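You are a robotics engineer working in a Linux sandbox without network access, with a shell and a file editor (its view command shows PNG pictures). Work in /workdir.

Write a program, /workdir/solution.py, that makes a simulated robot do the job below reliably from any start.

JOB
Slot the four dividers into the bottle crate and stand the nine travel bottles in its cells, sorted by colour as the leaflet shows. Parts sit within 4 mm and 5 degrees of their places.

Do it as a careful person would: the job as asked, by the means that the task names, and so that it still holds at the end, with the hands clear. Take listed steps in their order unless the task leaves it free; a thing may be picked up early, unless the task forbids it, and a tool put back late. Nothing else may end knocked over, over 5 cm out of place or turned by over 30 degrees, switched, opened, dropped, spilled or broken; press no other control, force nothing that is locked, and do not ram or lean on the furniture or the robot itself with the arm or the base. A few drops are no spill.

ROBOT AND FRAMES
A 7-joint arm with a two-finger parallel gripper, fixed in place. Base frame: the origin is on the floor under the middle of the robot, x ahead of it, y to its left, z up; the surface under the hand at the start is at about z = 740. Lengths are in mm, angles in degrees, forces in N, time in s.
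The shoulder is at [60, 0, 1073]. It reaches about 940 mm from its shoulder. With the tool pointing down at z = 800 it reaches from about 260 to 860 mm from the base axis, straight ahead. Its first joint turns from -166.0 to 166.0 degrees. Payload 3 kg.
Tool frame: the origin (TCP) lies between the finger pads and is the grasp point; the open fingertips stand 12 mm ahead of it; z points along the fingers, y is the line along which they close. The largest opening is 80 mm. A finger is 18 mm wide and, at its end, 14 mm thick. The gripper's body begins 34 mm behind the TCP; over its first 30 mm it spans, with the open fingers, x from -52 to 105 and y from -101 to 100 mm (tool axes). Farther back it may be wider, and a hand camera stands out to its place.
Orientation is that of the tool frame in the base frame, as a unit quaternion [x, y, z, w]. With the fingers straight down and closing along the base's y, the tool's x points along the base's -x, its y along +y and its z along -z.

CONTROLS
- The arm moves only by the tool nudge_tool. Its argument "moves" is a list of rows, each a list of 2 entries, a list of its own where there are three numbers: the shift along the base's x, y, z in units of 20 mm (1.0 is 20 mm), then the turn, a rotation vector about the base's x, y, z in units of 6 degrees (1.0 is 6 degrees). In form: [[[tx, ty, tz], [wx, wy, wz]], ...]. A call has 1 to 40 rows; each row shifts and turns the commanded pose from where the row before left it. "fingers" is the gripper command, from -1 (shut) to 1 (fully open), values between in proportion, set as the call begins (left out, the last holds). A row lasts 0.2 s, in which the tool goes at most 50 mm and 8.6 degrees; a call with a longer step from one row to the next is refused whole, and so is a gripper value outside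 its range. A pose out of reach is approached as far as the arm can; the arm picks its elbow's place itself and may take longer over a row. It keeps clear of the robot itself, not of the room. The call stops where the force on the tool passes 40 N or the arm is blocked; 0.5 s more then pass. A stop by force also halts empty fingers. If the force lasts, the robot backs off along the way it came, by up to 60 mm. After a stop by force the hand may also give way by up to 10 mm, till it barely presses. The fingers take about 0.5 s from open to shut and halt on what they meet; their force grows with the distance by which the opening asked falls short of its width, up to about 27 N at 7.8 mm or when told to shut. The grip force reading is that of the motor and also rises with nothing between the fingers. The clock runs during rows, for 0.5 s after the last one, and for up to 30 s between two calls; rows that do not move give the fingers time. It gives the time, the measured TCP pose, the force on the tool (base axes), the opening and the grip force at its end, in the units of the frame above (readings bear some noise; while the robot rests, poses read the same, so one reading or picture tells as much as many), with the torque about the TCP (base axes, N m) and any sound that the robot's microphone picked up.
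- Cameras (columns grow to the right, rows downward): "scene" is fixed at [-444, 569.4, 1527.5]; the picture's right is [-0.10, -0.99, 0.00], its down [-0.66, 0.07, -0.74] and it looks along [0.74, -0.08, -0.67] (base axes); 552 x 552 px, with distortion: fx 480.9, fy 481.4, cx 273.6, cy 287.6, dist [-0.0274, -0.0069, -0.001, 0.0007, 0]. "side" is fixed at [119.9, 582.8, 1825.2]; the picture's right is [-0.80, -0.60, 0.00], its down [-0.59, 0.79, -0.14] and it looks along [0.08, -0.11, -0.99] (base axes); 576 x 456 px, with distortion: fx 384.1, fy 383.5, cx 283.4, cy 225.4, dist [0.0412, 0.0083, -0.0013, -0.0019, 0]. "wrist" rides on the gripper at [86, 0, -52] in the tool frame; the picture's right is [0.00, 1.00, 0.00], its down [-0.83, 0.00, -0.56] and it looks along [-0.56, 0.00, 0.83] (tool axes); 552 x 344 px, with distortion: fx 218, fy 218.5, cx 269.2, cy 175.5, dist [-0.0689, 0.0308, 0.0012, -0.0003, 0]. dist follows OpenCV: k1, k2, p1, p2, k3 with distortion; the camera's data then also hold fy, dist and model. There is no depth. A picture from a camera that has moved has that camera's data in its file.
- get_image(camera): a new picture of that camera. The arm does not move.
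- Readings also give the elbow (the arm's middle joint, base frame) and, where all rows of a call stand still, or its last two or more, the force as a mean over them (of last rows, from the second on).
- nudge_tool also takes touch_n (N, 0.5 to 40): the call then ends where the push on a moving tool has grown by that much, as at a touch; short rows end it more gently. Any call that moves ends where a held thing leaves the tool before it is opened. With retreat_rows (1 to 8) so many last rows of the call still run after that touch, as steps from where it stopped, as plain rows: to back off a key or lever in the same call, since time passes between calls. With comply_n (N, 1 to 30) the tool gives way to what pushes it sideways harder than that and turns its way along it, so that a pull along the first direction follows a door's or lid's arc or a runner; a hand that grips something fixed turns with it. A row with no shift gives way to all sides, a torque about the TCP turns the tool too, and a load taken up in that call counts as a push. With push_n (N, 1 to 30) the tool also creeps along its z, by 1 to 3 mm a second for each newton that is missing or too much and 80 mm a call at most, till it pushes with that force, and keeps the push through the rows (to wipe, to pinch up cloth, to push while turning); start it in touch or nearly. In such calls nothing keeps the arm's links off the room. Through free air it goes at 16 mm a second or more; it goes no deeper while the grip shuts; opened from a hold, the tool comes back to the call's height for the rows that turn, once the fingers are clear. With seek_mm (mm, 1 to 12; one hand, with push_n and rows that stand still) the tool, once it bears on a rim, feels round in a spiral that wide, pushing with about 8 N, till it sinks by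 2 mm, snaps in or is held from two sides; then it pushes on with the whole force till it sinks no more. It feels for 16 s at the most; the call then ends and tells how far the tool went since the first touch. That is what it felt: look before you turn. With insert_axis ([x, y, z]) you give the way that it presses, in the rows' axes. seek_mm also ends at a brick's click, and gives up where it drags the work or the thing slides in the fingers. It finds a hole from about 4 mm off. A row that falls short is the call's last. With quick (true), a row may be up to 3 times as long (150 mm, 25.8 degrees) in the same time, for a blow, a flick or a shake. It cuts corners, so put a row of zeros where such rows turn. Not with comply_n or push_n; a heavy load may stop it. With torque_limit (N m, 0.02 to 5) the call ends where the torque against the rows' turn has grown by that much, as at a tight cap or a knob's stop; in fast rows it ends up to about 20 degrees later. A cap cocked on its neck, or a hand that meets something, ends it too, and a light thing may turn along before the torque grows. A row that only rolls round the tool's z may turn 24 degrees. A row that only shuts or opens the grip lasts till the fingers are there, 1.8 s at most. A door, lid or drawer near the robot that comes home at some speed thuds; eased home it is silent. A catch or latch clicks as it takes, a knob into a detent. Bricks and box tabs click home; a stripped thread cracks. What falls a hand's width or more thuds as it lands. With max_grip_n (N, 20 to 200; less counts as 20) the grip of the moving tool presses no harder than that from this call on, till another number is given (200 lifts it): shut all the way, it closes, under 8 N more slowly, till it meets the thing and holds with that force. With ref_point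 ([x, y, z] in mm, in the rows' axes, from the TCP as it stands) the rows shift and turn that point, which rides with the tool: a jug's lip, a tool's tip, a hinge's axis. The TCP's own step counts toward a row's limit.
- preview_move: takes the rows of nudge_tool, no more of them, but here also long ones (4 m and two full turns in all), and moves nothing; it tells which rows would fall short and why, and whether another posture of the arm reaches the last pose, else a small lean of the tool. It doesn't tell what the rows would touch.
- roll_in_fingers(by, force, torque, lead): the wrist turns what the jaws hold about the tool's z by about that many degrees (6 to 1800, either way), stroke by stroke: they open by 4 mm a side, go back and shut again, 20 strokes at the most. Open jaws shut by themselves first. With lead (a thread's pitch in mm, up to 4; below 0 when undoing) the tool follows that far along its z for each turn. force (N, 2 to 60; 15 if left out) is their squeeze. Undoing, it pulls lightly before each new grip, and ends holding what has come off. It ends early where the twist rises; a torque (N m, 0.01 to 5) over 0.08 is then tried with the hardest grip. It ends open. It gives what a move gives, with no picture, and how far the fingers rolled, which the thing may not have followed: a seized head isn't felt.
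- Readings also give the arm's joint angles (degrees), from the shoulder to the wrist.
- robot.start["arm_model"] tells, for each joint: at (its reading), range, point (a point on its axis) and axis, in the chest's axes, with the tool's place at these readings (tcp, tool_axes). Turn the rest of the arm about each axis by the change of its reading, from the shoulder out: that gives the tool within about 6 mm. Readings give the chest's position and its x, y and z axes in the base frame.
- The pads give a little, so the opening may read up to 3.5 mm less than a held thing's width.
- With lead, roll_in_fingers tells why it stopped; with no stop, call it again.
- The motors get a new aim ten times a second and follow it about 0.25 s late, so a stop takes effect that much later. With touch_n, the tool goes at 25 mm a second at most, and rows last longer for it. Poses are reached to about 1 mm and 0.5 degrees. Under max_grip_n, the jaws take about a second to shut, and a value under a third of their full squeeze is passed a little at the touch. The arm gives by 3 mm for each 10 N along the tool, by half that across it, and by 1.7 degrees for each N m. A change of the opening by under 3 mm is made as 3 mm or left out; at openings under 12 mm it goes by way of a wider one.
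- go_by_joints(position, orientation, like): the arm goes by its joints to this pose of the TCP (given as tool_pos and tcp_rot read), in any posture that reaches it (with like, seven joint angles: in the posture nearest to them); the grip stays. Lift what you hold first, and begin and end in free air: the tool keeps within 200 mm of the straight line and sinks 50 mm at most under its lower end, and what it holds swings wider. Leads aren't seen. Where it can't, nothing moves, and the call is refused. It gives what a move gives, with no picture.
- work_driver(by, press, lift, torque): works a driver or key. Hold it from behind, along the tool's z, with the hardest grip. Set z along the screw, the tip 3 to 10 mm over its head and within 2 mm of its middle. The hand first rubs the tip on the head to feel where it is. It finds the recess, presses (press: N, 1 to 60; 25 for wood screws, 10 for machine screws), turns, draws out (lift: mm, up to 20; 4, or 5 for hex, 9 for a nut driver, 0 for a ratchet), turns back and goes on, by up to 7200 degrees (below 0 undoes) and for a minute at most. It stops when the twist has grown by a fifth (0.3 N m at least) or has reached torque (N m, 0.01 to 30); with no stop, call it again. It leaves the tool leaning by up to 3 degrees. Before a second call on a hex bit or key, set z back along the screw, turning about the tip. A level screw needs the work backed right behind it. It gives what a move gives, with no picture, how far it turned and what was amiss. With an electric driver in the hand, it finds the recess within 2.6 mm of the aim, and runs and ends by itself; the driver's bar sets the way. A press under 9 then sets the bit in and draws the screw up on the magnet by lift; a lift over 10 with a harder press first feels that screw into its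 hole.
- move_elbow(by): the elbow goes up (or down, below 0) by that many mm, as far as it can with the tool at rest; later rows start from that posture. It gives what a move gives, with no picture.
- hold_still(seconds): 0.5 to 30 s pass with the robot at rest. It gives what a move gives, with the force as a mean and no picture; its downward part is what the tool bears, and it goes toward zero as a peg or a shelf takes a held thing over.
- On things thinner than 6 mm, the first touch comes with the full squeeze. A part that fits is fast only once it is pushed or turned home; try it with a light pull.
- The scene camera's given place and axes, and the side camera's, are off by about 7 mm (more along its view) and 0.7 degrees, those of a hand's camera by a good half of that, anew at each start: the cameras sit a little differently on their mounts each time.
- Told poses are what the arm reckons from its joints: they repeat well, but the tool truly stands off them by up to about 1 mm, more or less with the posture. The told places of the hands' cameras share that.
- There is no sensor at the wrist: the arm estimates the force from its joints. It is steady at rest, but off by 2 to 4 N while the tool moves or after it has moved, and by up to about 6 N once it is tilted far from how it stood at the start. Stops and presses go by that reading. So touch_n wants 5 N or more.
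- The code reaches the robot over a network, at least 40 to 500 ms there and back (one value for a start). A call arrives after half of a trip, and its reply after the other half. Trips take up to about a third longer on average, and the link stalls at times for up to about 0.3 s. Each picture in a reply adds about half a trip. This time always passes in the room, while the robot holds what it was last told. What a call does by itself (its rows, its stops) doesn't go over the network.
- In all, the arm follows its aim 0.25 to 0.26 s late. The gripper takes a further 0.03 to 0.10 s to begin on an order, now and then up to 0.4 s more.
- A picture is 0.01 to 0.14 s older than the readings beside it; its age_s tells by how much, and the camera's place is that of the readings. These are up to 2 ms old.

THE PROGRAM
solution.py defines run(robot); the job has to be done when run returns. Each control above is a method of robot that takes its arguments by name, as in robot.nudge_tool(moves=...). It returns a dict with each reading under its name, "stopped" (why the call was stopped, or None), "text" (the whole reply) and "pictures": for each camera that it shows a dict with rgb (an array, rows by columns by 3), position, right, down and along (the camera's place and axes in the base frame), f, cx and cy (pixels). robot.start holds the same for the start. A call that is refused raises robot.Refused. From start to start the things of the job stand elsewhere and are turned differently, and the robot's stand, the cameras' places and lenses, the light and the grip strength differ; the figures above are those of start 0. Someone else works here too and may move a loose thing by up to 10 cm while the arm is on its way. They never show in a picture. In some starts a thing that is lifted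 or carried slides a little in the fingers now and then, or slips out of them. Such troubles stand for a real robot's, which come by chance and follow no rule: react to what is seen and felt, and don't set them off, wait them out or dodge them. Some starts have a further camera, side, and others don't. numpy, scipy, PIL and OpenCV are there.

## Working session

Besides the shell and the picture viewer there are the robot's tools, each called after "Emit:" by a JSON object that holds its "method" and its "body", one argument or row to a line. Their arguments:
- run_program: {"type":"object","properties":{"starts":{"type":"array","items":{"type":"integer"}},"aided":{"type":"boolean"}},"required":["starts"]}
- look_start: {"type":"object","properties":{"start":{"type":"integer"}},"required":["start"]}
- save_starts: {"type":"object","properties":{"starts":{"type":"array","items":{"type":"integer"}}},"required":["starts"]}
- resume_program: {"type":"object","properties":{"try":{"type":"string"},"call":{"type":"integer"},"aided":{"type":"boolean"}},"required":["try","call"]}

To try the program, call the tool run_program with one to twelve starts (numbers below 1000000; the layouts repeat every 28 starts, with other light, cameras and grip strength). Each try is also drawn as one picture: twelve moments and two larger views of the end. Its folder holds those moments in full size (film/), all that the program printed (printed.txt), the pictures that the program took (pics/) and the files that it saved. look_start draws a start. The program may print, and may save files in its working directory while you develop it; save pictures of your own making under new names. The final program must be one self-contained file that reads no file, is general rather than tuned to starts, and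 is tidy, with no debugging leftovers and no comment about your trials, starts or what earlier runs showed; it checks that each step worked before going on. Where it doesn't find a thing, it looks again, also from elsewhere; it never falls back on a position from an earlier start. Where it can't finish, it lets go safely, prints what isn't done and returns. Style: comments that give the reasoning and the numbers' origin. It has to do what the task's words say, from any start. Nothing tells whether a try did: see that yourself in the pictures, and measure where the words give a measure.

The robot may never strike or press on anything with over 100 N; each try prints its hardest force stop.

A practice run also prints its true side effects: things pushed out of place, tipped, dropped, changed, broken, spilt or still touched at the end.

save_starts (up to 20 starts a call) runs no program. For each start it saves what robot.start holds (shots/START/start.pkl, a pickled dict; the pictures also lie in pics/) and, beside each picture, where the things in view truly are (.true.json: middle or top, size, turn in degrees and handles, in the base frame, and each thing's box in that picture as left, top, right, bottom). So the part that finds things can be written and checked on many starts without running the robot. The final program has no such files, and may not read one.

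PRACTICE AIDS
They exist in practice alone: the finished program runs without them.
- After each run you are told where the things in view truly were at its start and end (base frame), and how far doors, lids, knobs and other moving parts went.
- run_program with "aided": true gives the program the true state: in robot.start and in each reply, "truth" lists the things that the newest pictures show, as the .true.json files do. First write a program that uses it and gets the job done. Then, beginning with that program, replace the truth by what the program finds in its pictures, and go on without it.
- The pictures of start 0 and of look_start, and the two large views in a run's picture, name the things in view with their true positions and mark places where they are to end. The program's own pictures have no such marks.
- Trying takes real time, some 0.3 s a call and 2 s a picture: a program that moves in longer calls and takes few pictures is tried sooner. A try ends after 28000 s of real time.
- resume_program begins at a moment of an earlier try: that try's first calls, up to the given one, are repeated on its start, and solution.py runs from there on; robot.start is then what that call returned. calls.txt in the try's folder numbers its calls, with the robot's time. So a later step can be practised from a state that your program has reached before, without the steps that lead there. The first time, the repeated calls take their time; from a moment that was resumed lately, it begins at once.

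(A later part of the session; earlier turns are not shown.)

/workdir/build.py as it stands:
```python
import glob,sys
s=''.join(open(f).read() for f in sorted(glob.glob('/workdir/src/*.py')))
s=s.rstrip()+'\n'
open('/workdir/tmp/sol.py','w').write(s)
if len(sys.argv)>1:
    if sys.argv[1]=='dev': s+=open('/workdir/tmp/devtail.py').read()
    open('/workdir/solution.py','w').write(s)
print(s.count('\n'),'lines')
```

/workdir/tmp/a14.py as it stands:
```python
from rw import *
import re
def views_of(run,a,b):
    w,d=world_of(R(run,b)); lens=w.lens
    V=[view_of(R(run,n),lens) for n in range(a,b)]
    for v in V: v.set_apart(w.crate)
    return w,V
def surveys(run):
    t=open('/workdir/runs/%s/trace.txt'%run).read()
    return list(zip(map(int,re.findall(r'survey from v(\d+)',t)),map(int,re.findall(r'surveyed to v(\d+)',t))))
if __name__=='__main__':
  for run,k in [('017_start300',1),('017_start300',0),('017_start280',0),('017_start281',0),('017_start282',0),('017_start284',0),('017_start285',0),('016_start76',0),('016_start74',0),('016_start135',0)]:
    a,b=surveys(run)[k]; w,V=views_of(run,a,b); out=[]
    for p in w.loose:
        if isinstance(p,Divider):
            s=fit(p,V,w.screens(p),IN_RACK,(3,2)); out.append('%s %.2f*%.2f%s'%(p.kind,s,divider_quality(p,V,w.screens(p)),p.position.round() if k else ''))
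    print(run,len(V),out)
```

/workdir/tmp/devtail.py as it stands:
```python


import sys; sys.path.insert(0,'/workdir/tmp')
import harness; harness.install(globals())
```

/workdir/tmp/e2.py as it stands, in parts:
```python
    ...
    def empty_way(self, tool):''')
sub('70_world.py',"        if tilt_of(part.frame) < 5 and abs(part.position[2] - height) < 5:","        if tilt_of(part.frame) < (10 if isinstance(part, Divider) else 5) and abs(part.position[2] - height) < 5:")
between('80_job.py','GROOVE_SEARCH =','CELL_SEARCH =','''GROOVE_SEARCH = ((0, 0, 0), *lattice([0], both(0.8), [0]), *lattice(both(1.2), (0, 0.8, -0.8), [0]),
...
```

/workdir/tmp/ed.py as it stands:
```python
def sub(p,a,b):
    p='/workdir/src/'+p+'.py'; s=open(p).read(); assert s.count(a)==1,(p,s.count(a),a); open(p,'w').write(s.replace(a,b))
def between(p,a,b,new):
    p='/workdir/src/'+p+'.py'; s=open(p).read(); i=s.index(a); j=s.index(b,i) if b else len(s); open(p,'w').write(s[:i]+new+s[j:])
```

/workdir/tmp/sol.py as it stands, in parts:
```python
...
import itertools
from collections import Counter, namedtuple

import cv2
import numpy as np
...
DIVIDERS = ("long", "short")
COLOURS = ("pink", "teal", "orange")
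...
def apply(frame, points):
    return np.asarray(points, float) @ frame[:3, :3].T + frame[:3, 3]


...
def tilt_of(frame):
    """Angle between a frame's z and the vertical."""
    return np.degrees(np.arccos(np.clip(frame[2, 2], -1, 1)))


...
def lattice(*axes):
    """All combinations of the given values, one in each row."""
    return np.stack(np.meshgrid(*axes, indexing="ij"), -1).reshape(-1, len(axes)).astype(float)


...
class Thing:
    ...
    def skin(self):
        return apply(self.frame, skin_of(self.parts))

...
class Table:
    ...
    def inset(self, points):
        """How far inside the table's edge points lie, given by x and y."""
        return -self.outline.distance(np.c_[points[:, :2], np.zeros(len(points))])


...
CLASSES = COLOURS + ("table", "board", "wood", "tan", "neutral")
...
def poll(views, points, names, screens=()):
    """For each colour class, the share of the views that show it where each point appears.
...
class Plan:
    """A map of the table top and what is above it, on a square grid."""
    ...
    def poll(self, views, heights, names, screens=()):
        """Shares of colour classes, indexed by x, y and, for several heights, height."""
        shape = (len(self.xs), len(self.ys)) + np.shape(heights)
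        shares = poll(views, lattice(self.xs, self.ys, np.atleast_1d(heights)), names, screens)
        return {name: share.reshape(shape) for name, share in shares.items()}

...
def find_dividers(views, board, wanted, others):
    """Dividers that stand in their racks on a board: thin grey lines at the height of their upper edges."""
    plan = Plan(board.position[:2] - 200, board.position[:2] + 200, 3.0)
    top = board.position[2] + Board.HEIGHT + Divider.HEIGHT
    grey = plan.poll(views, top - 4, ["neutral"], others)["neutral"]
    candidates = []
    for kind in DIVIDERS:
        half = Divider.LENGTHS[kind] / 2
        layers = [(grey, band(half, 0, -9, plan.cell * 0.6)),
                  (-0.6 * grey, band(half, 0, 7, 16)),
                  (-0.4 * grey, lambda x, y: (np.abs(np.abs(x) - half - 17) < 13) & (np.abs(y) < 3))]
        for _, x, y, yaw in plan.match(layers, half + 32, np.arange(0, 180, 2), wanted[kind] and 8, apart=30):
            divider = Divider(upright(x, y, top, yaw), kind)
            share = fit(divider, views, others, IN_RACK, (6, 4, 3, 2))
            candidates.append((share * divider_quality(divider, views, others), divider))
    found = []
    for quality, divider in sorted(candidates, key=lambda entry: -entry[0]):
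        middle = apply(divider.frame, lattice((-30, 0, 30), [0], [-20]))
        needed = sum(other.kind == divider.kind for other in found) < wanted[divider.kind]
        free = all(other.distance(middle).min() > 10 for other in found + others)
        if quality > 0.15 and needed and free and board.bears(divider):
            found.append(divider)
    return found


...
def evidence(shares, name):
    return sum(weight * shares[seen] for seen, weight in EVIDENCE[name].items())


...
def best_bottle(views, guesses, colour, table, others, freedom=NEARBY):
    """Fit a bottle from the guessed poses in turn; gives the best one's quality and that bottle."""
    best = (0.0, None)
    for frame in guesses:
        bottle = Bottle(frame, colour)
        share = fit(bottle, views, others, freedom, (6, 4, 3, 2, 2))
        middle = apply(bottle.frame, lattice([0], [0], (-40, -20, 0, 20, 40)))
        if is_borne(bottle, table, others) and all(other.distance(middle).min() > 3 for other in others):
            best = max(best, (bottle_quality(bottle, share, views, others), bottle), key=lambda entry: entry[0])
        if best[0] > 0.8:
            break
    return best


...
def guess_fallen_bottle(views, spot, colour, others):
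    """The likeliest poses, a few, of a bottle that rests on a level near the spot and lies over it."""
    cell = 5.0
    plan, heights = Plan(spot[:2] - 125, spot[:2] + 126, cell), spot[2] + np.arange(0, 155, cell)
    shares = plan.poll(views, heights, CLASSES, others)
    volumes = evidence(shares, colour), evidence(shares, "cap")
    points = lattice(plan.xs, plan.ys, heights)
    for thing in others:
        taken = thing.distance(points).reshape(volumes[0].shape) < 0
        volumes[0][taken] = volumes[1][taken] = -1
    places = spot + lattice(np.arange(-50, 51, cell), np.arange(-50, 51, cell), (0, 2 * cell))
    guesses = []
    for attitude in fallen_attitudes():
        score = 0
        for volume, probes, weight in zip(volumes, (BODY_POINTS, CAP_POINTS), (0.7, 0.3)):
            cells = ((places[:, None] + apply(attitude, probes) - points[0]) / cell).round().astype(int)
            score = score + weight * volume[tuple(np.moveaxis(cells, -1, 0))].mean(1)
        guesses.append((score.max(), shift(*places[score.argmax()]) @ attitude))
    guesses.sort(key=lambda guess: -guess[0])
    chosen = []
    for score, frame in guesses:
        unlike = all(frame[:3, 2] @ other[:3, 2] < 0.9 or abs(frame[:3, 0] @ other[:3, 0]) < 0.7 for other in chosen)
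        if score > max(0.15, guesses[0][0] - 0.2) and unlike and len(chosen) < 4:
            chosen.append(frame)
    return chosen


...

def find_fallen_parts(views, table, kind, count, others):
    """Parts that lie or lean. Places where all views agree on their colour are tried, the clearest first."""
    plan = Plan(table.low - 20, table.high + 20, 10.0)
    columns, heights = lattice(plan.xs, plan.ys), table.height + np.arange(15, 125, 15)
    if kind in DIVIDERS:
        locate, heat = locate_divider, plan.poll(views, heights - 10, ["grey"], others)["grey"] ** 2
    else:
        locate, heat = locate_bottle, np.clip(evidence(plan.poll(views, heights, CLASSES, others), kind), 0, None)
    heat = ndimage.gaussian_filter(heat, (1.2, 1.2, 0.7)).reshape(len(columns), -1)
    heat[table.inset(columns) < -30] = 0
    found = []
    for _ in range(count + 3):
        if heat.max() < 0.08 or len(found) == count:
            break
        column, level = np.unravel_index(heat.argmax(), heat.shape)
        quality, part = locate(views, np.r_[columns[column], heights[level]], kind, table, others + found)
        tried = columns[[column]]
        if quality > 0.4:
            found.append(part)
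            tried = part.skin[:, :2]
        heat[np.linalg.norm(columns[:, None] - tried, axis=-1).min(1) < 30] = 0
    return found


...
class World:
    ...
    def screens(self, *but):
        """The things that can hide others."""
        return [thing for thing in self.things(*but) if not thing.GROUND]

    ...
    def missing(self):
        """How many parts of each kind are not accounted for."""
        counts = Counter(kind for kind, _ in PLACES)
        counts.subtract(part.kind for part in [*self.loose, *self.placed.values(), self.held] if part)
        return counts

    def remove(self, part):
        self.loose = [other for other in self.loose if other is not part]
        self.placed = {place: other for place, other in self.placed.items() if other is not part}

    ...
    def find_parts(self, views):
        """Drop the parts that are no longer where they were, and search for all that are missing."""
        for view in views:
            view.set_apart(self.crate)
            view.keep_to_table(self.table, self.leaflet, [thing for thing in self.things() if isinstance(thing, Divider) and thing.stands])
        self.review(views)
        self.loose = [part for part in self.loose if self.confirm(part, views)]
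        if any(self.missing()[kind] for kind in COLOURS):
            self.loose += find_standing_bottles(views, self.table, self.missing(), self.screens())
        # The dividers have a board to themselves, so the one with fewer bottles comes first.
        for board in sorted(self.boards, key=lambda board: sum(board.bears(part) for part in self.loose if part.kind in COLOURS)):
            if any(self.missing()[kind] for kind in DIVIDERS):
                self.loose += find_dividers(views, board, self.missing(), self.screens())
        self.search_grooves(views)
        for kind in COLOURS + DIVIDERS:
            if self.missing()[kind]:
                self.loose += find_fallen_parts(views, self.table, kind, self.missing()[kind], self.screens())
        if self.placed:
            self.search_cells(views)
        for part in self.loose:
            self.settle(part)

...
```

View /workdir/tmp/a.png

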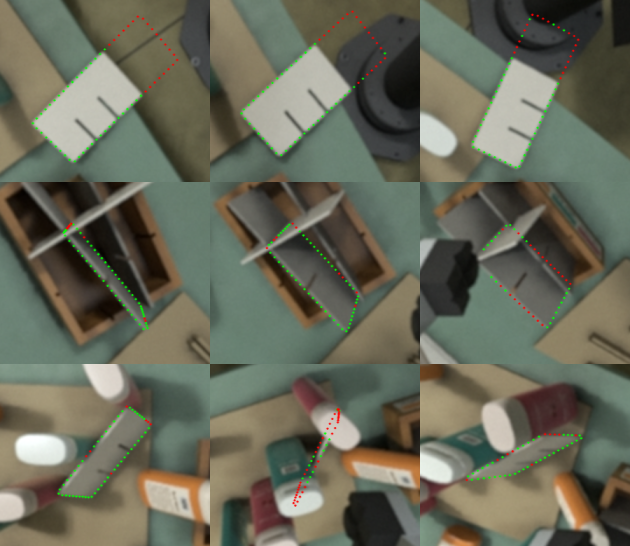

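```bash
cd /workdir; python3 - <<'E'
import sys; sys.path.insert(0,'tmp')
from ed import *
between('40_find','def find_fallen_parts(',None,'''def find_fallen_parts(views, table, kinds, others):
    """Parts that lie or lean, one for each entry of `kinds`: dividers, or bottles of one colour.

    Places where all views agree on their colour are tried, the clearest first.
    """
    plan = Plan(table.low - 20, table.high + 20, 10.0)
    columns, heights = lattice(plan.xs, plan.ys), table.height + np.arange(15, 125, 15)
    if kinds[0] in DIVIDERS:
        locate, heat = locate_divider, plan.poll(views, heights - 10, ["grey"], others)["grey"] ** 2
    else:
        locate, heat = locate_bottle, np.clip(evidence(plan.poll(views, heights, CLASSES, others), kinds[0]), 0, None)
    heat = ndimage.gaussian_filter(heat, (1.2, 1.2, 0.7)).reshape(len(columns), -1)
    heat[table.inset(columns) < -30] = 0
    found, kinds = [], list(kinds)
    for _ in range(len(kinds) + 3):
        if heat.max() < 0.08 or not kinds:
            break
        column, level = np.unravel_index(heat.argmax(), heat.shape)
        spot, tried = np.r_[columns[column], heights[level]], columns[[column]]
        quality, part = max((locate(views, spot, kind, table, others + found) for kind in set(kinds)), key=itemgetter(0))
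        if quality > 0.4:
            found.append(part)
            kinds.remove(part.kind)
            tried = part.skin[:, :2]
        heat[np.linalg.norm(columns[:, None] - tried, axis=-1).min(1) < 30] = 0
    return found

''')
sub('70_world','''        for kind in COLOURS + DIVIDERS:
            if self.missing()[kind]:
                self.loose += find_fallen_parts(views, self.table, kind, self.missing()[kind], self.screens())
''','''        for group in [(colour,) for colour in COLOURS] + [DIVIDERS]:
            kinds = [kind for kind in self.missing().elements() if kind in group]
            if kinds:
                self.loose += find_fallen_parts(views, self.table, kinds, self.screens())
''')
sub('00_head','from collections import Counter, namedtuple\n','from collections import Counter, namedtuple\nfrom operator import itemgetter\n')
sub('40_find','''bottle), key=lambda entry: entry[0])''','''bottle), key=itemgetter(0))''')
sub('40_find','''sorted(candidates, key=lambda entry: -entry[0])''','''sorted(candidates, key=itemgetter(0), reverse=True)''')
sub('40_find','''guesses.sort(key=lambda guess: -guess[0])''','''guesses.sort(key=itemgetter(0), reverse=True)''')
E
python3 build.py dev; grep -B16 -A1 "c294  " runs/024_start313/trace.txt | cut -c1-200;  grep "c2[0-9][0-9] .*MOVE" runs/024_start313/trace.txt | cut -c1-200; cd tmp; cat > a25.py <<'E'
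from a14 import *
for run,k in [('024_start313',4),('024_start293',3),('024_start313',2)]:
    a,b=surveys(run)[k]; w,V=views_of(run,a,b); t=time.time()
    w.loose=[p for p in w.loose if isinstance(p,Bottle) or p.stands]
    w.find_parts(V); T=[t for v in V for t in v.d['truth']]
    print(run,b,list(w.placed),dict(+w.missing()),'%.0fs'%(time.time()-t))
    for f in w.loose:
        if isinstance(f,Divider):
            c=apply(f.frame,(0,0,-35)); x=min([t for t in T if f.kind in t['name']],key=lambda t:np.linalg.norm(c-t['centre'])); print('   ',f.kind,c.round(),c-x['centre'],'tilt %.0f/%d'%(tilt_of(f.frame),x['tilt']))
E
python3 a25.py
```

```text
2336 lines
 317  527 c253    shortcut None
 327  552 c264    fit v84 0.81 d [ 4.9  0.   0.1 -0.3  0.2 15.7] orange@[639.1 104.9 805.8] tilt0.3 err[-1.1  0.4 -0.2] yaw-2.5 ttilt0
 338  552 c264 MOVE ('short', -1) pink [373. 266. 814.] tilt 0 grip [ 0.  0. 44.] w 30 open 48 lean 0/0 -> None [480. 580. 807.] tilt 0 d1
 341  567 c267    fit v85 0.86 d [ 0.7 -0.3 -0.1  0.  -0.1 -0.9] pink@[373.3 266.5 813.6] tilt0.1 err[-0.4 -0.4 -0.4] yaw-1.5 ttilt0
 341  567 c267    fit v85 0.85 d [ 0.1 -0.  -0.1 -0.  -0.1 -0.3] pink@[373.3 266.5 813.5] tilt0.1 err[-0.3 -0.5 -0.5] yaw-1.7 ttilt0
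 344  576 c270    fit v86 0.79 d [ 0.2 -0.8 -0.3 -0.5 -0.   3.7] pink@[374.1 266.5 813.4] tilt0.5 err[-0.3 -1.2 -0.6] yaw2.3 ttilt0
 344  576 c270    fit v86 0.83 d [ 0.3 -0.  -0.3 -0.1  0.1 -0.4] pink@[374.2 266.7 813.1] tilt0.6 err[ 0.  -1.2 -0.9] yaw1.8 ttilt0
 346  582 c273    grip 28.4 [ 1.  -1.3  0.3]
 347  585 c274    shortcut 10
 356  606 c283    fit v89 0.78 d [ 0.  -0.3 -0.3 -0.5 -0.1 -0.4] pink@[480.3 579.9 805.5] tilt0.6 err[-0.2 -1.7 -0.6] yaw1.7 ttilt0
 363  606 c283 MOVE ('short', -1) short [442. 298. 814.] tilt 21 grip [-45.   0. -10.] w 3 open 12 lean 22/19 -> ('short', -1) [300. 512. 819.] tilt 0 d0
 365  615 c286    fit v90 0.89 d [-1.3  1.1 -0.4  0.3 -0.6 -1.4] short@[439.2 311.5 781.8] tilt21.4 err[-1.8 -0.1  0.8] yaw-1.1 ttilt22
 365  615 c286    fit v90 0.90 d [-0.1 -0.1  0.1  0.2 -0.   0. ] short@[439.1 311.5 781.9] tilt21.6 err[-1.9  0.   0.9] yaw-1.1 ttilt22
 369  627 c289    fit v91 0.88 d [ 0.6 -1.1 -0.3  0.6  0.1  0.6] short@[439.8 311.  781.2] tilt21.9 err[-1.3 -0.8  0.5] yaw-0.5 ttilt22
 369  627 c289    fit v91 0.89 d [-0.3 -0.1  0.1  0.2 -0.  -0. ] short@[439.6 310.9 781.3] tilt22.1 err[-1.5 -0.8  0.7] yaw-0.5 ttilt22
 371  633 c292    grip 2.6 [-0.8  0.1  4.8]
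 374  638 c294    ! nudge_tool stopped in row 6: the held thing left the tool [] [396.4, 297.0, 1022.1] [-0.8, -0.5, -1.6] [0.27, -0.2, -0.16] 0.0
 374  638 c294 PRINT Looking again: the part slipped out of the fingers.
 255  416 c203 MOVE ('short', -1) short [525. 121. 882.] tilt 89 grip [-45.   0. -22.] w 3 open 21 lean 89/0 -> ('short', -1) [300. 512. 819.] tilt 0 d0
 303  481 c243 MOVE ('short', -1) orange [405. 403. 799.] tilt 42 grip [ 0.  0. 44.] w 52 open 69 lean 27/15 -> None [640. 100. 807.] tilt 0 d1
 338  552 c264 MOVE ('short', -1) pink [373. 266. 814.] tilt 0 grip [ 0.  0. 44.] w 30 open 48 lean 0/0 -> None [480. 580. 807.] tilt 0 d1
 363  606 c283 MOVE ('short', -1) short [442. 298. 814.] tilt 21 grip [-45.   0. -10.] w 3 open 12 lean 22/19 -> ('short', -1) [300. 512. 819.] tilt 0 d0
024_start313 128 [('long', -1)] {'short': 1} 87s
    short [343. 281. 749.] [-0.56 -0.96  0.21] tilt 90/89
    long [331. 501. 815.] [ 0.85 -1.26  0.02] tilt 21/20
024_start293 93 [('long', 1), ('long', -1)] {} 12s
    short [122. 628. 783.] [-1.55  1.3  -0.29] tilt 0/0
    short [369. 442. 820.] [-0.83  0.93 -0.32] tilt 58/58
024_start313 52 [('long', 1), ('long', -1)] {} 11s
    short [ 81. 677. 782.] [-0.16 -2.66 -0.78] tilt 0/4
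    short [341. 474. 818.] [-0.3  -1.45  0.34] tilt 58/58
```

```bash
cd /workdir && ls && ls tmp | head -100 && wc -l src/*.py && cat build.py && ls runs | tail -30
```

```text
build.py
data
pics
runs
shots
solution.py
src
start0
tmp
INJECT
__pycache__
a.png
a1.py
a10.py
a11.py
a12.py
a13.py
a14.py
a15.py
a16.py
a17.py
a18.py
a19.py
a2.py
a20.py
a21.py
a22.py
a23.py
a24.py
a25.py
a3.py
a4.py
a5.py
a6.py
a7.py
a8.py
a9.py
b.png
cols.py
cols2.py
crop.py
dev.py
devtail.py
e1.py
e2.py
ed.py
final_015.py
grid.py
harness.py
inhand.py
ins.py
mont.py
o1
o1.txt
o2
o2.txt
prep.py
psim.py
q1.png
q1.py
q2.py
q3.py
q4.py
q5.py
q6.py
run5.sh
rw.py
sc0.png
sc12.png
sc18.png
sc24.png
sc6.png
sheet.py
show.py
sm.py
sol.py
src_019
src_021
t1.py
t2.py
t3.py
t4.py
t5.py
t6.py
t7.py
t8.py
tr.sh
truth.py
unw.pkl
unwrap.py
xlib.py
    36 src/00_head.py
    85 src/10_geom.py
   329 src/20_shapes.py
   160 src/30_view.py
   109 src/35_fit.py
   352 src/40_find.py
   158 src/50_arm.py
   437 src/60_plan.py
   194 src/70_world.py
   153 src/75_scout.py
   319 src/80_job.py
  2332 total
import glob,sys
s=''.join(open(f).read() for f in sorted(glob.glob('/workdir/src/*.py')))
s=s.rstrip()+'\n'
open('/workdir/tmp/sol.py','w').write(s)
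if len(sys.argv)>1:
    if sys.argv[1]=='dev': s+=open('/workdir/tmp/devtail.py').read()
    open('/workdir/solution.py','w').write(s)
print(s.count('\n'),'lines')
018_start35
019_start35
020_start290
020_start291
020_start293
020_start303
021_start290
021_start293
021_start304
021_start307
022_start316
022_start317
022_start319
022_start321
022_start322
022_start323
022_start325
023_start327
023_start328
023_start329
023_start330
023_start332
023_start334
023_start335
024_start290
024_start293
024_start307
024_start309
024_start311
024_start313
```

```bash
cd /workdir && cat src/00_head.py src/10_geom.py src/20_shapes.py src/30_view.py
```

```text
"""Slot the four dividers into the bottle crate and stand the nine bottles in its cells.

The program keeps a 3-D model of everything on the table and fits it to pictures of the
wrist camera. It looks again before every grip and after every step, and takes its next
step from what it has seen, so that moved, slipped and fallen things are dealt with in the
same way as those that lie about at the start.

Lengths are in mm, angles in degrees, forces in N. A pose is a 4 x 4 matrix in the base frame.
"""
import copy
import functools
import itertools
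from collections import Counter, namedtuple
from operator import itemgetter

import cv2
import numpy as np
from scipy import ndimage
from scipy.spatial import ConvexHull
from scipy.spatial.transform import Rotation

# The leaflet: long dividers, short dividers, then one colour of bottle after the other,
# each in its column, from left to right as seen from the crate's labelled side.
DIVIDERS = ("long", "short")
COLOURS = ("pink", "teal", "orange")
# The places in the order of filling. A finger does not fit between two bottles, so a column's
# middle cell comes last: until then it has room for a finger.
PLACES = [(kind, side) for kind in DIVIDERS for side in (1, -1)] + [(kind, row) for kind in COLOURS for row in (1, -1, 0)]

NOMINAL_TABLE = 740.0   # from the robot's description; measured anew on the crate


class Trouble(Exception):
    """A step did not go as planned; the program looks again and plans anew."""


# ---------------------------------------------------------------------------- poses

X, Y, Z = np.eye(3)
inverse = np.linalg.inv


def pose(position=(0, 0, 0), rotation=None):
    result = np.eye(4)
    result[:3, 3] = position
    if rotation is not None:
        result[:3, :3] = rotation
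    return result


def shift(x=0.0, y=0.0, z=0.0):
    return pose((x, y, z))


def turn(axis, angle):
    return pose(rotation=Rotation.from_rotvec(np.radians(angle) * np.asarray(axis, float)).as_matrix())


def upright(x, y, z, yaw):
    return shift(x, y, z) @ turn(Z, yaw)


def apply(frame, points):
    return np.asarray(points, float) @ frame[:3, :3].T + frame[:3, 3]


def rotation_vector(frame):
    return Rotation.from_matrix(frame[:3, :3]).as_rotvec(degrees=True)


def step_pose(step):
    """The pose for six numbers: a shift and a rotation vector."""
    return pose(step[:3], Rotation.from_rotvec(step[3:], degrees=True).as_matrix())


def step_between(start, end):
    """Shift and rotation vector from one pose to another, in the base's axes."""
    return np.r_[end[:3, 3] - start[:3, 3], rotation_vector(end @ inverse(start))]


def stepped(start, step):
    """The pose that is reached by such a step."""
    return shift(*(start[:3, 3] + step[:3])) @ step_pose(np.r_[0, 0, 0, step[3:]]) @ pose(rotation=start[:3, :3])


def gap_between(start, end):
    """Distance and angle between two poses."""
    step = step_between(start, end)
    return np.linalg.norm(step[:3]), np.linalg.norm(step[3:])


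def heading(vector):
    return np.degrees(np.arctan2(vector[1], vector[0]))


def wrap(angle, period=360.0):
    return (angle + period / 2) % period - period / 2


def tilt_of(frame):
    """Angle between a frame's z and the vertical."""
    return np.degrees(np.arccos(np.clip(frame[2, 2], -1, 1)))


def unit(vectors):
    return vectors / np.maximum(np.linalg.norm(vectors, axis=-1, keepdims=True), 1e-9)


def lattice(*axes):
    """All combinations of the given values, one in each row."""
    return np.stack(np.meshgrid(*axes, indexing="ij"), -1).reshape(-1, len(axes)).astype(float)


def pointing_down(position, yaw, lean=0.0):
    """A tool pose with the fingers down and the camera looking toward the heading `yaw`.

    At a lean of 34 the camera looks straight down; at 0 the fingers do.
    """
    return upright(*position, yaw) @ turn(Y, 180 + lean)


# ---------------------------------------------------------------------------- shapes

class Convex:
    """A convex solid, given by its corners."""

    def __init__(self, corners):
        self.corners = np.asarray(corners, float)
        planes = np.unique(ConvexHull(self.corners).equations.round(5), axis=0)
        self.normals, self.offsets = planes[:, :3], planes[:, 3]
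        self.centre = self.corners.mean(0)
        self.radius = np.linalg.norm(self.corners - self.centre, axis=1).max()

    def distance(self, points):
        """Below 0 inside; outside never more than the true distance."""
        return (points @ self.normals.T + self.offsets).max(-1)

    def hides(self, eye, points, margin):
        """Whether the solid, grown by `margin`, lies between the eye and each point."""
        start = self.normals @ eye + self.offsets - margin
        rate = (points - eye) @ self.normals.T
        crossing = -start / np.where(np.abs(rate) < 1e-9, 1e-9, rate)
        enter = np.where(rate < 0, crossing, 0).max(-1)
        leave = np.where(rate >= 0, crossing, 1).min(-1)
        return enter < leave

    def surface(self, spacing):
        """Points on all edges and faces, at most `spacing` apart."""
        points = []
        for a, b, c in self.corners[ConvexHull(self.corners).simplices]:
            n = int(max(np.linalg.norm(b - a), np.linalg.norm(c - a), np.linalg.norm(c - b)) / spacing) + 1
            weights = lattice(range(n + 1), range(n + 1)) / n
            points.append(a + weights[weights.sum(1) < 1.001] @ np.array([b - a, c - a]))
        points = np.vstack([self.corners] + points)
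        return points[np.unique((points / (0.7 * spacing)).round(), axis=0, return_index=True)[1]]


@functools.lru_cache(maxsize=256)
def skin_of(parts):
    """Points on the surface of some convex parts, closer together on the small ones."""
    return np.vstack([part.surface(np.clip(part.radius / 7, 4, 25)) for part in parts])


def box(xs, ys, zs):
    return Convex(lattice(xs, ys, zs))


def both(half):
    return (-half, half)


def outline_of(corners, eye, spacing):
    """Points along a convex solid's outline as seen from the eye, and their directions.

    The directions run so that the solid lies on their right in a picture.
    """
    along = unit(corners.mean(0) - eye)
    right = unit(np.cross(along, [0.31, 0.57, 0.76]))
    seen = (corners - eye) @ np.c_[right, np.cross(along, right), along]
    flat = (seen[:, :2] / np.maximum(seen[:, 2:], 1.0)).astype(np.float32)
    ring = corners[cv2.convexHull(1000 * flat, returnPoints=False).ravel()]
    return along_line(np.vstack([ring, ring[:1]]), spacing)


def along_line(line, spacing):
    """Evenly spaced points on a polyline, and its direction at each."""
    line = np.asarray(line, float)
    pieces = np.diff(line, axis=0)
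    ends = np.r_[0, np.cumsum(np.linalg.norm(pieces, axis=1))]
    count = max(1, round(ends[-1] / spacing))
    at = (np.arange(count) + 0.5) * ends[-1] / count
    piece = np.clip(np.searchsorted(ends, at) - 1, 0, len(pieces) - 1)
    directions = unit(pieces[piece])
    return line[piece] + (at - ends[piece])[:, None] * directions, directions


class Thing:
    """Something in the room: convex parts in a frame of its own, and that frame's pose.

    `edges` gives what a camera at `eye` (in the thing's frame) should see of it, as a list of
    (points, directions, colour class on the right of the direction or None).
    """

    parts = ()
    colour = None
    GROUND = False  # whether it is so low that it hides nothing and the hand may come close to it
    HAZE = 0.0      # by how much glare may make its outline seem to swell or shrink

    def __init__(self, frame):
        self.frame = frame

    @property
    def position(self):
        return self.frame[:3, 3]

    @property
    def stands(self):
        return tilt_of(self.frame) < 8

    @property
    def skin(self):
        return apply(self.frame, skin_of(self.parts))

    def at(self, frame):
        """A copy in another pose."""
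        twin = copy.copy(self)
        twin.frame = frame
        return twin

    def distance(self, points):
        local = apply(inverse(self.frame), points)
        return np.min([part.distance(local) for part in self.parts], axis=0)

    def hides(self, eye, points, margin=0.0):
        back = inverse(self.frame)
        eye, points = apply(back, eye), apply(back, points)
        hidden = np.zeros(len(points), bool)
        rays = unit(points - eye)
        for part in self.parts:
            near = np.linalg.norm(np.cross(rays, part.centre - eye), axis=1) < part.radius + 2 * abs(margin)
            if near.any():
                hidden[near] |= part.hides(eye, points[near], margin)
        return hidden

    def edges(self, eye, spacing):
        return [(*outline_of(self.parts[0].corners, eye, spacing), self.colour)]


class Table:
    """As much of the table top as was seen."""

    def __init__(self, points):
        self.height = NOMINAL_TABLE
        self.low, self.high = points[:, :2].min(0), points[:, :2].max(0)
        ring = points[ConvexHull(points[:, :2]).vertices, :2]
        self.outline = Convex([(x, y, z) for x, y in ring for z in both(1e4)])

    def inset(self, points):
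        """How far inside the table's edge points lie, given by x and y."""
        return -self.outline.distance(np.c_[points[:, :2], np.zeros(len(points))])


class Board(Thing):
    """A parts board; its frame lies in the middle of its underside."""

    HALF, HEIGHT, GROUND = 128.0, 8.0, True
    parts = (box(both(HALF), both(HALF), (0, HEIGHT)),)
    colour = "board"

    def bears(self, part):
        return self.distance(np.r_[part.position[:2], self.position[2] + 1]) < 0


class Leaflet(Thing):
    """The leaflet's stand; its frame lies in the middle of the sheet's foot, y to the back."""

    HALF, RUN, HEIGHT = 210.0, 150.0, 265.0
    SHEET = np.array([(-HALF, 0, 0), (HALF, 0, 0), (HALF, RUN, HEIGHT), (-HALF, RUN, HEIGHT)])
    parts = (Convex(np.vstack([SHEET, lattice(both(HALF + 3), (-5, 188), [0])])),)     # with its base plate
    colour = "neutral"

    def edges(self, eye, spacing):
        return [(*outline_of(self.SHEET, eye, 2 * spacing), self.colour)]


class Crate(Thing):
    """The crate; its frame lies in the middle of its underside, with the label toward -y.

    All sizes were measured in pictures. The grooves lie half a pitch to either side of the
    middle, and the cells a whole pitch apart.
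    """

    HALF_X, HALF_Y, HEIGHT, WALL, FLOOR = 100.8, 69.3, 54.0, 10.8, 9.0
    PITCH_X, PITCH_Y, GROOVE_WIDTH = 61.0, 40.0, 4.4
    OUTSIDE = box(both(HALF_X), both(HALF_Y), (0, HEIGHT))
    parts = (box((HALF_X - WALL, HALF_X), both(HALF_Y), (0, HEIGHT)),
             box((-HALF_X, WALL - HALF_X), both(HALF_Y), (0, HEIGHT)),
             box(both(HALF_X), (HALF_Y - WALL, HALF_Y), (0, HEIGHT)),
             box(both(HALF_X), (-HALF_Y, WALL - HALF_Y), (0, HEIGHT)),
             box(both(HALF_X), both(HALF_Y), (0, FLOOR)))
    colour = "wood"

    def edges(self, eye, spacing):
        points, directions = outline_of(self.OUTSIDE.corners, eye, spacing)
        # Contact shadows blur the foot, so only the rim and the upright corners count.
        result = [(points[points[:, 2] > 8], directions[points[:, 2] > 8], self.colour)]
        walls = ((0, self.HALF_X, self.HALF_Y, self.PITCH_Y), (90, self.HALF_Y, self.HALF_X, self.PITCH_X))
        for (angle, out, side, pitch), back in itertools.product(walls, (0, 180)):
            wall = shift(z=self.HEIGHT) @ turn(Z, angle + back)
            face, end = out - self.WALL, side - self.WALL - 2
            near, far = (pitch - self.GROOVE_WIDTH) / 2, (pitch + self.GROOVE_WIDTH) / 2
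            lines = [[(face, a, 0), (face, b, 0)] for a, b in ((-end, -far - 2), (2 - near, near - 2), (far + 2, end))]
            if apply(inverse(wall), eye)[0] > out + 15:
                lines.append([(out, 2 - side, 0), (out, side - 2, 0)])
            result += [(*along_line(apply(wall, line), spacing), None) for line in lines]
        return result

    @property
    def rim(self):
        """Points along the middle of the walls' tops."""
        corners = lattice(both(self.HALF_X - self.WALL / 2), both(self.HALF_Y - self.WALL / 2), [self.HEIGHT])
        return apply(self.frame, along_line(corners[[0, 1, 3, 2, 0]], 10)[0])

    def place(self, kind, index):
        """The pose in which a part belongs; see PLACES."""
        if kind == "long":
            return self.frame @ shift(0, index * self.PITCH_Y / 2, self.FLOOR + Divider.HEIGHT)
        if kind == "short":
            return self.frame @ upright(index * self.PITCH_X / 2, 0, self.FLOOR + Divider.HEIGHT, 90)
        column = COLOURS.index(kind) - 1
        return self.frame @ shift(column * self.PITCH_X, index * self.PITCH_Y, self.FLOOR + Bottle.HALF)


class Divider(Thing):
    """A divider; its frame lies in the middle of its upper edge, x along it and z up."""

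    HEIGHT, THICKNESS, CHAMFER = 70.0, 3.0, 2.0
    LENGTHS = {"long": 188.0, "short": 125.0}
    SLOTS = {"long": (Crate.PITCH_X / 2, -HEIGHT / 4), "short": (Crate.PITCH_Y / 2, -HEIGHT * 3 / 4)}   # their middles
    SPINE = lattice((0, 25, -25, 50, -50), [0], np.array((0, 22, -22)) - HEIGHT / 2)[np.r_[0, 3, 1, 2, 4:15]]
    STANDING = HEIGHT       # its frame's height over what it stands on
    colour = "neutral"

    def __init__(self, frame, kind):
        super().__init__(frame)
        self.kind, self.half = kind, self.LENGTHS[kind] / 2
        self.name = kind + " divider"
        self.foot = lattice(both(self.half), [0], [-self.HEIGHT])
        ends = lattice(both(self.half), both(self.THICKNESS / 2), (self.CHAMFER - self.HEIGHT, -self.CHAMFER))
        rims = lattice(both(self.half - self.CHAMFER), both(self.THICKNESS / 2), (-self.HEIGHT, 0))
        self.parts = (Convex(np.vstack([ends, rims])),)

    def ring(self, out):
        """Points in its plane, so far outside its outline."""
        corners = lattice(both(self.half + out), [0], (-self.HEIGHT - out, out))
        return along_line(corners[[0, 1, 3, 2, 0]], 12)[0]

    def edges(self, eye, spacing):
        """Seen edge-on, only the 3 mm of its lower corner tell where along itself it is, so they count several times."""
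        result = super().edges(eye, spacing)
        if abs(eye[0]) > self.half and abs(eye[1]) < 0.2 * eye[2]:
            side = np.sign(eye[0])
            corner = lattice([side * self.half], np.linspace(-0.6, 0.6, 6), [self.CHAMFER - self.HEIGHT])
            result.append((corner, np.tile(-side * Y, (len(corner), 1)), self.colour))
        return result


class Rack(Thing):
    """The pair of rails in which a divider stood; its frame lies in the middle of its underside."""

    HEIGHT, GROUND = 14.0, True

    def __init__(self, divider):
        super().__init__(divider.frame @ shift(z=-Divider.HEIGHT))
        self.parts = (box(both(0.6 * divider.half), both(8), (0, self.HEIGHT)),)


def oblong(scale, z, count=32):
    """A ring round a bottle: a superellipse of 52 x 30 mm, shrunk by `scale`."""
    angle = np.arange(count) * 2 * np.pi / count
    x, y = np.cos(angle), np.sin(angle)
    size = scale / (np.abs(x) ** 2.7 + np.abs(y) ** 2.7) ** (1 / 2.7)
    return np.c_[26 * x * size, 15 * y * size, np.full(count, z)]


class Bottle(Thing):
    """A bottle; its frame lies in its middle, x along its width and z toward the cap."""

    HALF, WIDTH, THICKNESS, SHOULDER = 66.5, 52.0, 30.0, 42.7
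    PROFILE = ((0.83, -HALF), (0.975, 4 - HALF), (0.975, SHOULDER), (0.945, 58.5), (0.87, 66.2))   # as seen
    HAZE = 0.8
    LABEL = (19.3, 11.5, -47.0, 27.0)    # x and y of its upright edges, its foot and its top
    SKIN = np.vstack([oblong(*ring) for ring in PROFILE])
    SPINE = lattice([0], [0], (0, 30, -30))
    STANDING = HALF
    foot = lattice(both(20), [0], [-HALF])
    parts = (Convex(np.vstack([oblong(*ring, 16) for ring in ((1, -HALF), (1, HALF - 10), (0.9, HALF))])),)

    def __init__(self, frame, colour):
        super().__init__(frame)
        self.kind = self.colour = colour
        self.name = f"{colour} bottle"

    def edges(self, eye, spacing):
        points, directions = outline_of(self.SKIN, eye, spacing)
        body, cap = points[:, 2] < self.SHOULDER - 2, points[:, 2] > self.SHOULDER + 2
        result = [(points[cap], directions[cap], "neutral")]
        if self.colour == "orange":     # the others have no label that is paler than their body
            half, depth, foot, top = self.LABEL
            body &= (np.abs(points[:, 0]) > half + 1) | (points[:, 2] < foot - 3) | (points[:, 2] > top + 3)
            for x, y in lattice(both(half), both(depth)):
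                if unit(eye[:2] - (x, y)) @ unit(np.array([x / 3, y])) > 0.1:
                    result.append((*along_line([(x, y, foot), (x, y, top)][::1 if x * y > 0 else -1], spacing), self.colour))
        result.append((points[body], directions[body], self.colour))
        for ring, colour in ((self.PROFILE[2], self.colour), (self.PROFILE[-1], None)):
            ring = oblong(*ring)
            points, directions = along_line(np.vstack([ring, ring[:1]]), 0.7 * spacing)
            facing = np.sum(np.cross(directions, Z) * unit(eye - points), axis=1) > 0.2
            if colour or eye[2] > self.HALF + 15:
                result.append((points[facing], directions[facing], colour))
        return result


@functools.lru_cache(maxsize=None)
def finger_parts(opening):
    inner = opening / 2
    tip = lattice(both(9), (inner, inner + 14), (-7, 12))
    root = np.vstack([lattice(both(9), (inner + 7, inner + 15), [-7]),
                      lattice(both(10.5), (inner + 12, inner + 27), (-34, -22))])
    return tuple(Convex(corners * [1, side, 1]) for corners in (tip, root) for side in (-1, 1))


class Hand(Thing):
    """The gripper in the tool frame, as described and as measured in side views."""

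    WIDEST = 80.0
    HOUSING = box(both(21), both(101), (-112, -34))
    REST = (box((-53, -21), both(22), (-84, -44)),       # the box on the housing's back
            box((74, 108), both(16), (-82, -42)),        # the camera
            box((21, 80), both(8), (-100, -64)),         # its bracket
            box(both(45), both(45), (-260, -100)),       # the wrist
            box(both(45), (-90, -45), (-152, -108)))     # its handle

    def __init__(self, frame, opening, whole=True):
        """Unless `whole`, only the parts that the wrist camera can see."""
        super().__init__(frame)
        self.fingers = finger_parts(round(opening))
        self.parts = self.fingers + (self.HOUSING,) + (self.REST if whole else ())


# ---------------------------------------------------------------------------- pictures

CLASSES = COLOURS + ("table", "board", "wood", "tan", "neutral")


def ramp(values, zero, one):
    return np.clip((values - zero) / (one - zero), 0, 1)


class View:
    """A picture of the wrist camera, with its colour classes; `riders` are the hand and what it holds."""

    def __init__(self, picture, lens, riders):
        self.told = pose(picture["position"], np.c_[picture["right"], picture["down"], picture["along"]])
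        self.lens, self.riders = lens, riders
        self.focal = np.array([picture["f"], picture.get("fy", picture["f"])])
        self.middle = np.array([picture["cx"], picture["cy"]])
        self.distortion = np.asarray(picture.get("dist", np.zeros(5)), float)
        rgb = picture["rgb"].astype(np.float32)
        self.size = np.array(rgb.shape[1::-1])
        self.rgb = cv2.GaussianBlur(rgb, (0, 0), 0.7)
        self.classes = self.classify(np.log(cv2.GaussianBlur(rgb, (0, 0), 1.0) + 4))
        self.masked = None

    def classify(self, logs):
        """For each colour class a map from 0 to 1.

        Ratios of red and blue to green hardly change in a shadow. They are taken relative to
        the green table top, which cancels the colour cast. The bounds lie midway between
        the clusters that the things form in that plane.
        """
        red, blue = logs[..., 0] - logs[..., 1], logs[..., 2] - logs[..., 1]
        greenish = (red < -0.04) & (red > -0.3) & (blue < 0) & (blue > -0.33) & (logs[..., 1] > 4.3)
        if self.lens.table_colour:
            reference = self.lens.table_colour
        elif greenish.any():
            reference = tuple(np.median(plane[greenish]) for plane in (red, blue))
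        else:
            reference = (-0.15, -0.15)
        if greenish.mean() > 0.1:
            self.lens.table_colour = reference
        red, blue = red - reference[0], blue - reference[1]
        bright = ramp(logs[..., 0] - np.percentile(logs[..., 1], 75), -0.55, -0.35)   # unlike the crate's inside
        lit = ramp(logs.max(-1), 3.0, 3.5)
        warm = ramp(red, 0.31, 0.38) * ramp(blue + 0.25 * red, 0.08, -0.02)
        pale = ramp(red, 0.06, 0.12) * ramp(red, 0.38, 0.31)
        tint = red - blue
        return {"table": ramp(red, -0.14, -0.08) * ramp(red, 0.12, 0.06) * ramp(blue, 0.14, 0.08) * lit,
                "teal": ramp(red, -0.10, -0.20) * lit,
                "pink": ramp(red, 0.36, 0.48) * ramp(blue + 0.25 * red, 0.02, 0.12) * lit,
                "orange": warm * ramp(tint, 0.75, 0.95) * bright,
                "wood": warm,
                "tan": warm,
                "board": pale * ramp(tint, 0.27, 0.35) * ramp(blue + 1.5 * red, 0.03, 0.13) * lit,
                "neutral": pale * ramp(tint, 0.35, 0.27) * lit,
                "light": logs[..., 1] / np.log(256)}

    @property
    def frame(self):
        return self.told @ self.lens.correction

    @property
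    def eye(self):
        return self.frame[:3, 3]

    def project(self, points):
        """Pixels for points of the base frame, and whether each lies in the picture."""
        seen = apply(inverse(self.frame), points)
        flat = seen[..., :2] / np.maximum(seen[..., 2:], 1e-3)
        limit = 1.3 * np.linalg.norm(self.size / 2 / self.focal)
        ahead = np.linalg.norm(flat, axis=-1) < limit
        x, y = np.moveaxis(np.clip(flat, -limit, limit), -1, 0)
        k1, k2, p1, p2, k3 = self.distortion
        r2 = x * x + y * y
        radial = 1 + r2 * (k1 + r2 * (k2 + r2 * k3))
        bent = np.stack([x * radial + 2 * p1 * x * y + p2 * (r2 + 2 * x * x),
                         y * radial + p1 * (r2 + 2 * y * y) + 2 * p2 * x * y], -1)
        pixels = bent * self.focal + self.middle
        return pixels, ahead & np.all((pixels > 2) & (pixels < self.size - 3), axis=-1)

    def sees(self, points, things=(), margin=1.5):
        """Pixels for the points, and whether each is in the picture with nothing before it."""
        pixels, visible = self.project(points)
        eye = self.eye
        for thing in things:
            visible[visible] = ~thing.hides(eye, points[visible], margin)
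        for rider in self.riders:
            visible[visible] = ~rider.hides(eye, points[visible], 2.0)
        return pixels, visible

    def covered_by(self, thing, parts):
        """The pixels that some convex parts of a thing cover."""
        mask = np.zeros(self.size[::-1], np.uint8)
        for part in parts:
            pixels, _ = self.project(apply(thing.frame, skin_of((part,))))
            cv2.fillConvexPoly(mask, cv2.convexHull(pixels.round().astype(np.int32)), 1)
        return mask

    def set_apart(self, crate):
        """Leave as tan only the warm colours that the crate does not account for."""
        covered = cv2.dilate(self.covered_by(crate, [Crate.OUTSIDE]), np.ones((7, 7)))
        self.classes["tan"] = self.classes["wood"] * (1 - covered)

    def keep_to_table(self, table, leaflet, known):
        """Leave as grey only the neutral colours that are seen against the table, not the leaflet or the floor.

        Where known dividers account for them they count half, which speaks neither for nor against another one.
        """
        pixels = lattice(*(np.arange(1.5, length, 4) for length in self.size))
        flat = cv2.undistortPoints((pixels[:, None] - self.middle) / self.focal, np.eye(3), self.distortion)[:, 0]
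        rays = np.c_[flat, np.ones(len(flat))] @ self.frame[:3, :3].T
        ground = self.eye + rays * (table.height - self.eye[2]) / np.minimum(rays[:, 2:], -1e-3)
        bare = (table.inset(ground) > 0) & ~(leaflet.hides(self.eye, ground, 10) if leaflet else np.False_)
        bare = bare.reshape(len(np.arange(1.5, self.size[0], 4)), -1).T.astype(np.float32)
        self.classes["grey"] = self.classes["neutral"] * cv2.resize(bare, self.size)
        for divider in known:
            covered = cv2.dilate(self.covered_by(divider, divider.parts), np.ones((3, 3))) > 0
            self.classes["grey"][covered] = np.minimum(self.classes["grey"][covered], 0.4)

    def read(self, points, names):
        """Colour classes where distant points appear, and whether they do appear, clear of the hand."""
        if self.masked is None:
            covered = sum(self.covered_by(rider, rider.parts) for rider in self.riders)
            self.masked = cv2.dilate(covered, np.ones((13, 13))) > 0
        pixels, inside = self.project(points)
        column, row = np.moveaxis(np.clip(pixels + 0.5, 0, self.size - 1).astype(int), -1, 0)
        return np.array([self.classes[name][row, column] for name in names]), inside & ~self.masked[row, column]

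    def find_edges(self, pixels, normals, reach, colour):
        """How far along its normal each edge lies from its pixel, and how clear it is (0 to 1).

        `colour`, if given, is the class expected behind the edge and not in front of it.
        """
        offsets = np.arange(-reach - 2, reach + 2.1, 0.5)
        line = (pixels[:, None] + offsets[:, None] * normals[:, None]).astype(np.float32)
        sideways = (normals[:, None, ::-1] * [1.2, -1.2]).astype(np.float32)
        profile = sum(cv2.remap(self.rgb, line + k * sideways, None, cv2.INTER_CUBIC, borderMode=cv2.BORDER_REPLICATE)
                      for k in (-1, 0, 1)) / 3
        slope = np.linalg.norm(np.gradient(profile, 0.5, axis=1), axis=-1)
        clarity = slope / (profile.mean(-1) + 30)
        clarity = (clarity / (clarity + 0.06))[:, 4:-4]
        if colour:
            share = cv2.remap(self.classes[colour], line, None, cv2.INTER_LINEAR)
            clarity *= 0.35 + 0.65 * share[:, :-8] * (1 - share[:, 8:])
        before, here, after = slope[:, 3:-5], slope[:, 4:-4], slope[:, 5:-3]
        clarity *= (here >= before) & (here > after) & (here > 2.5)
        best = np.argmax(clarity * np.exp(-0.5 * (offsets[4:-4] / reach) ** 2), axis=1)
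        pick = np.arange(len(best)), best
        vertex = 0.25 * (before - after)[pick] / np.minimum((before - 2 * here + after)[pick], -1e-6)
        return offsets[4:-4][best] + np.clip(vertex, -0.25, 0.25), clarity[pick]


class Lens:
    """What is learnt about the wrist camera: its true place on its mount, and its colour cast."""

    def __init__(self):
        self.correction = np.eye(4)
        self.table_colour = None
```

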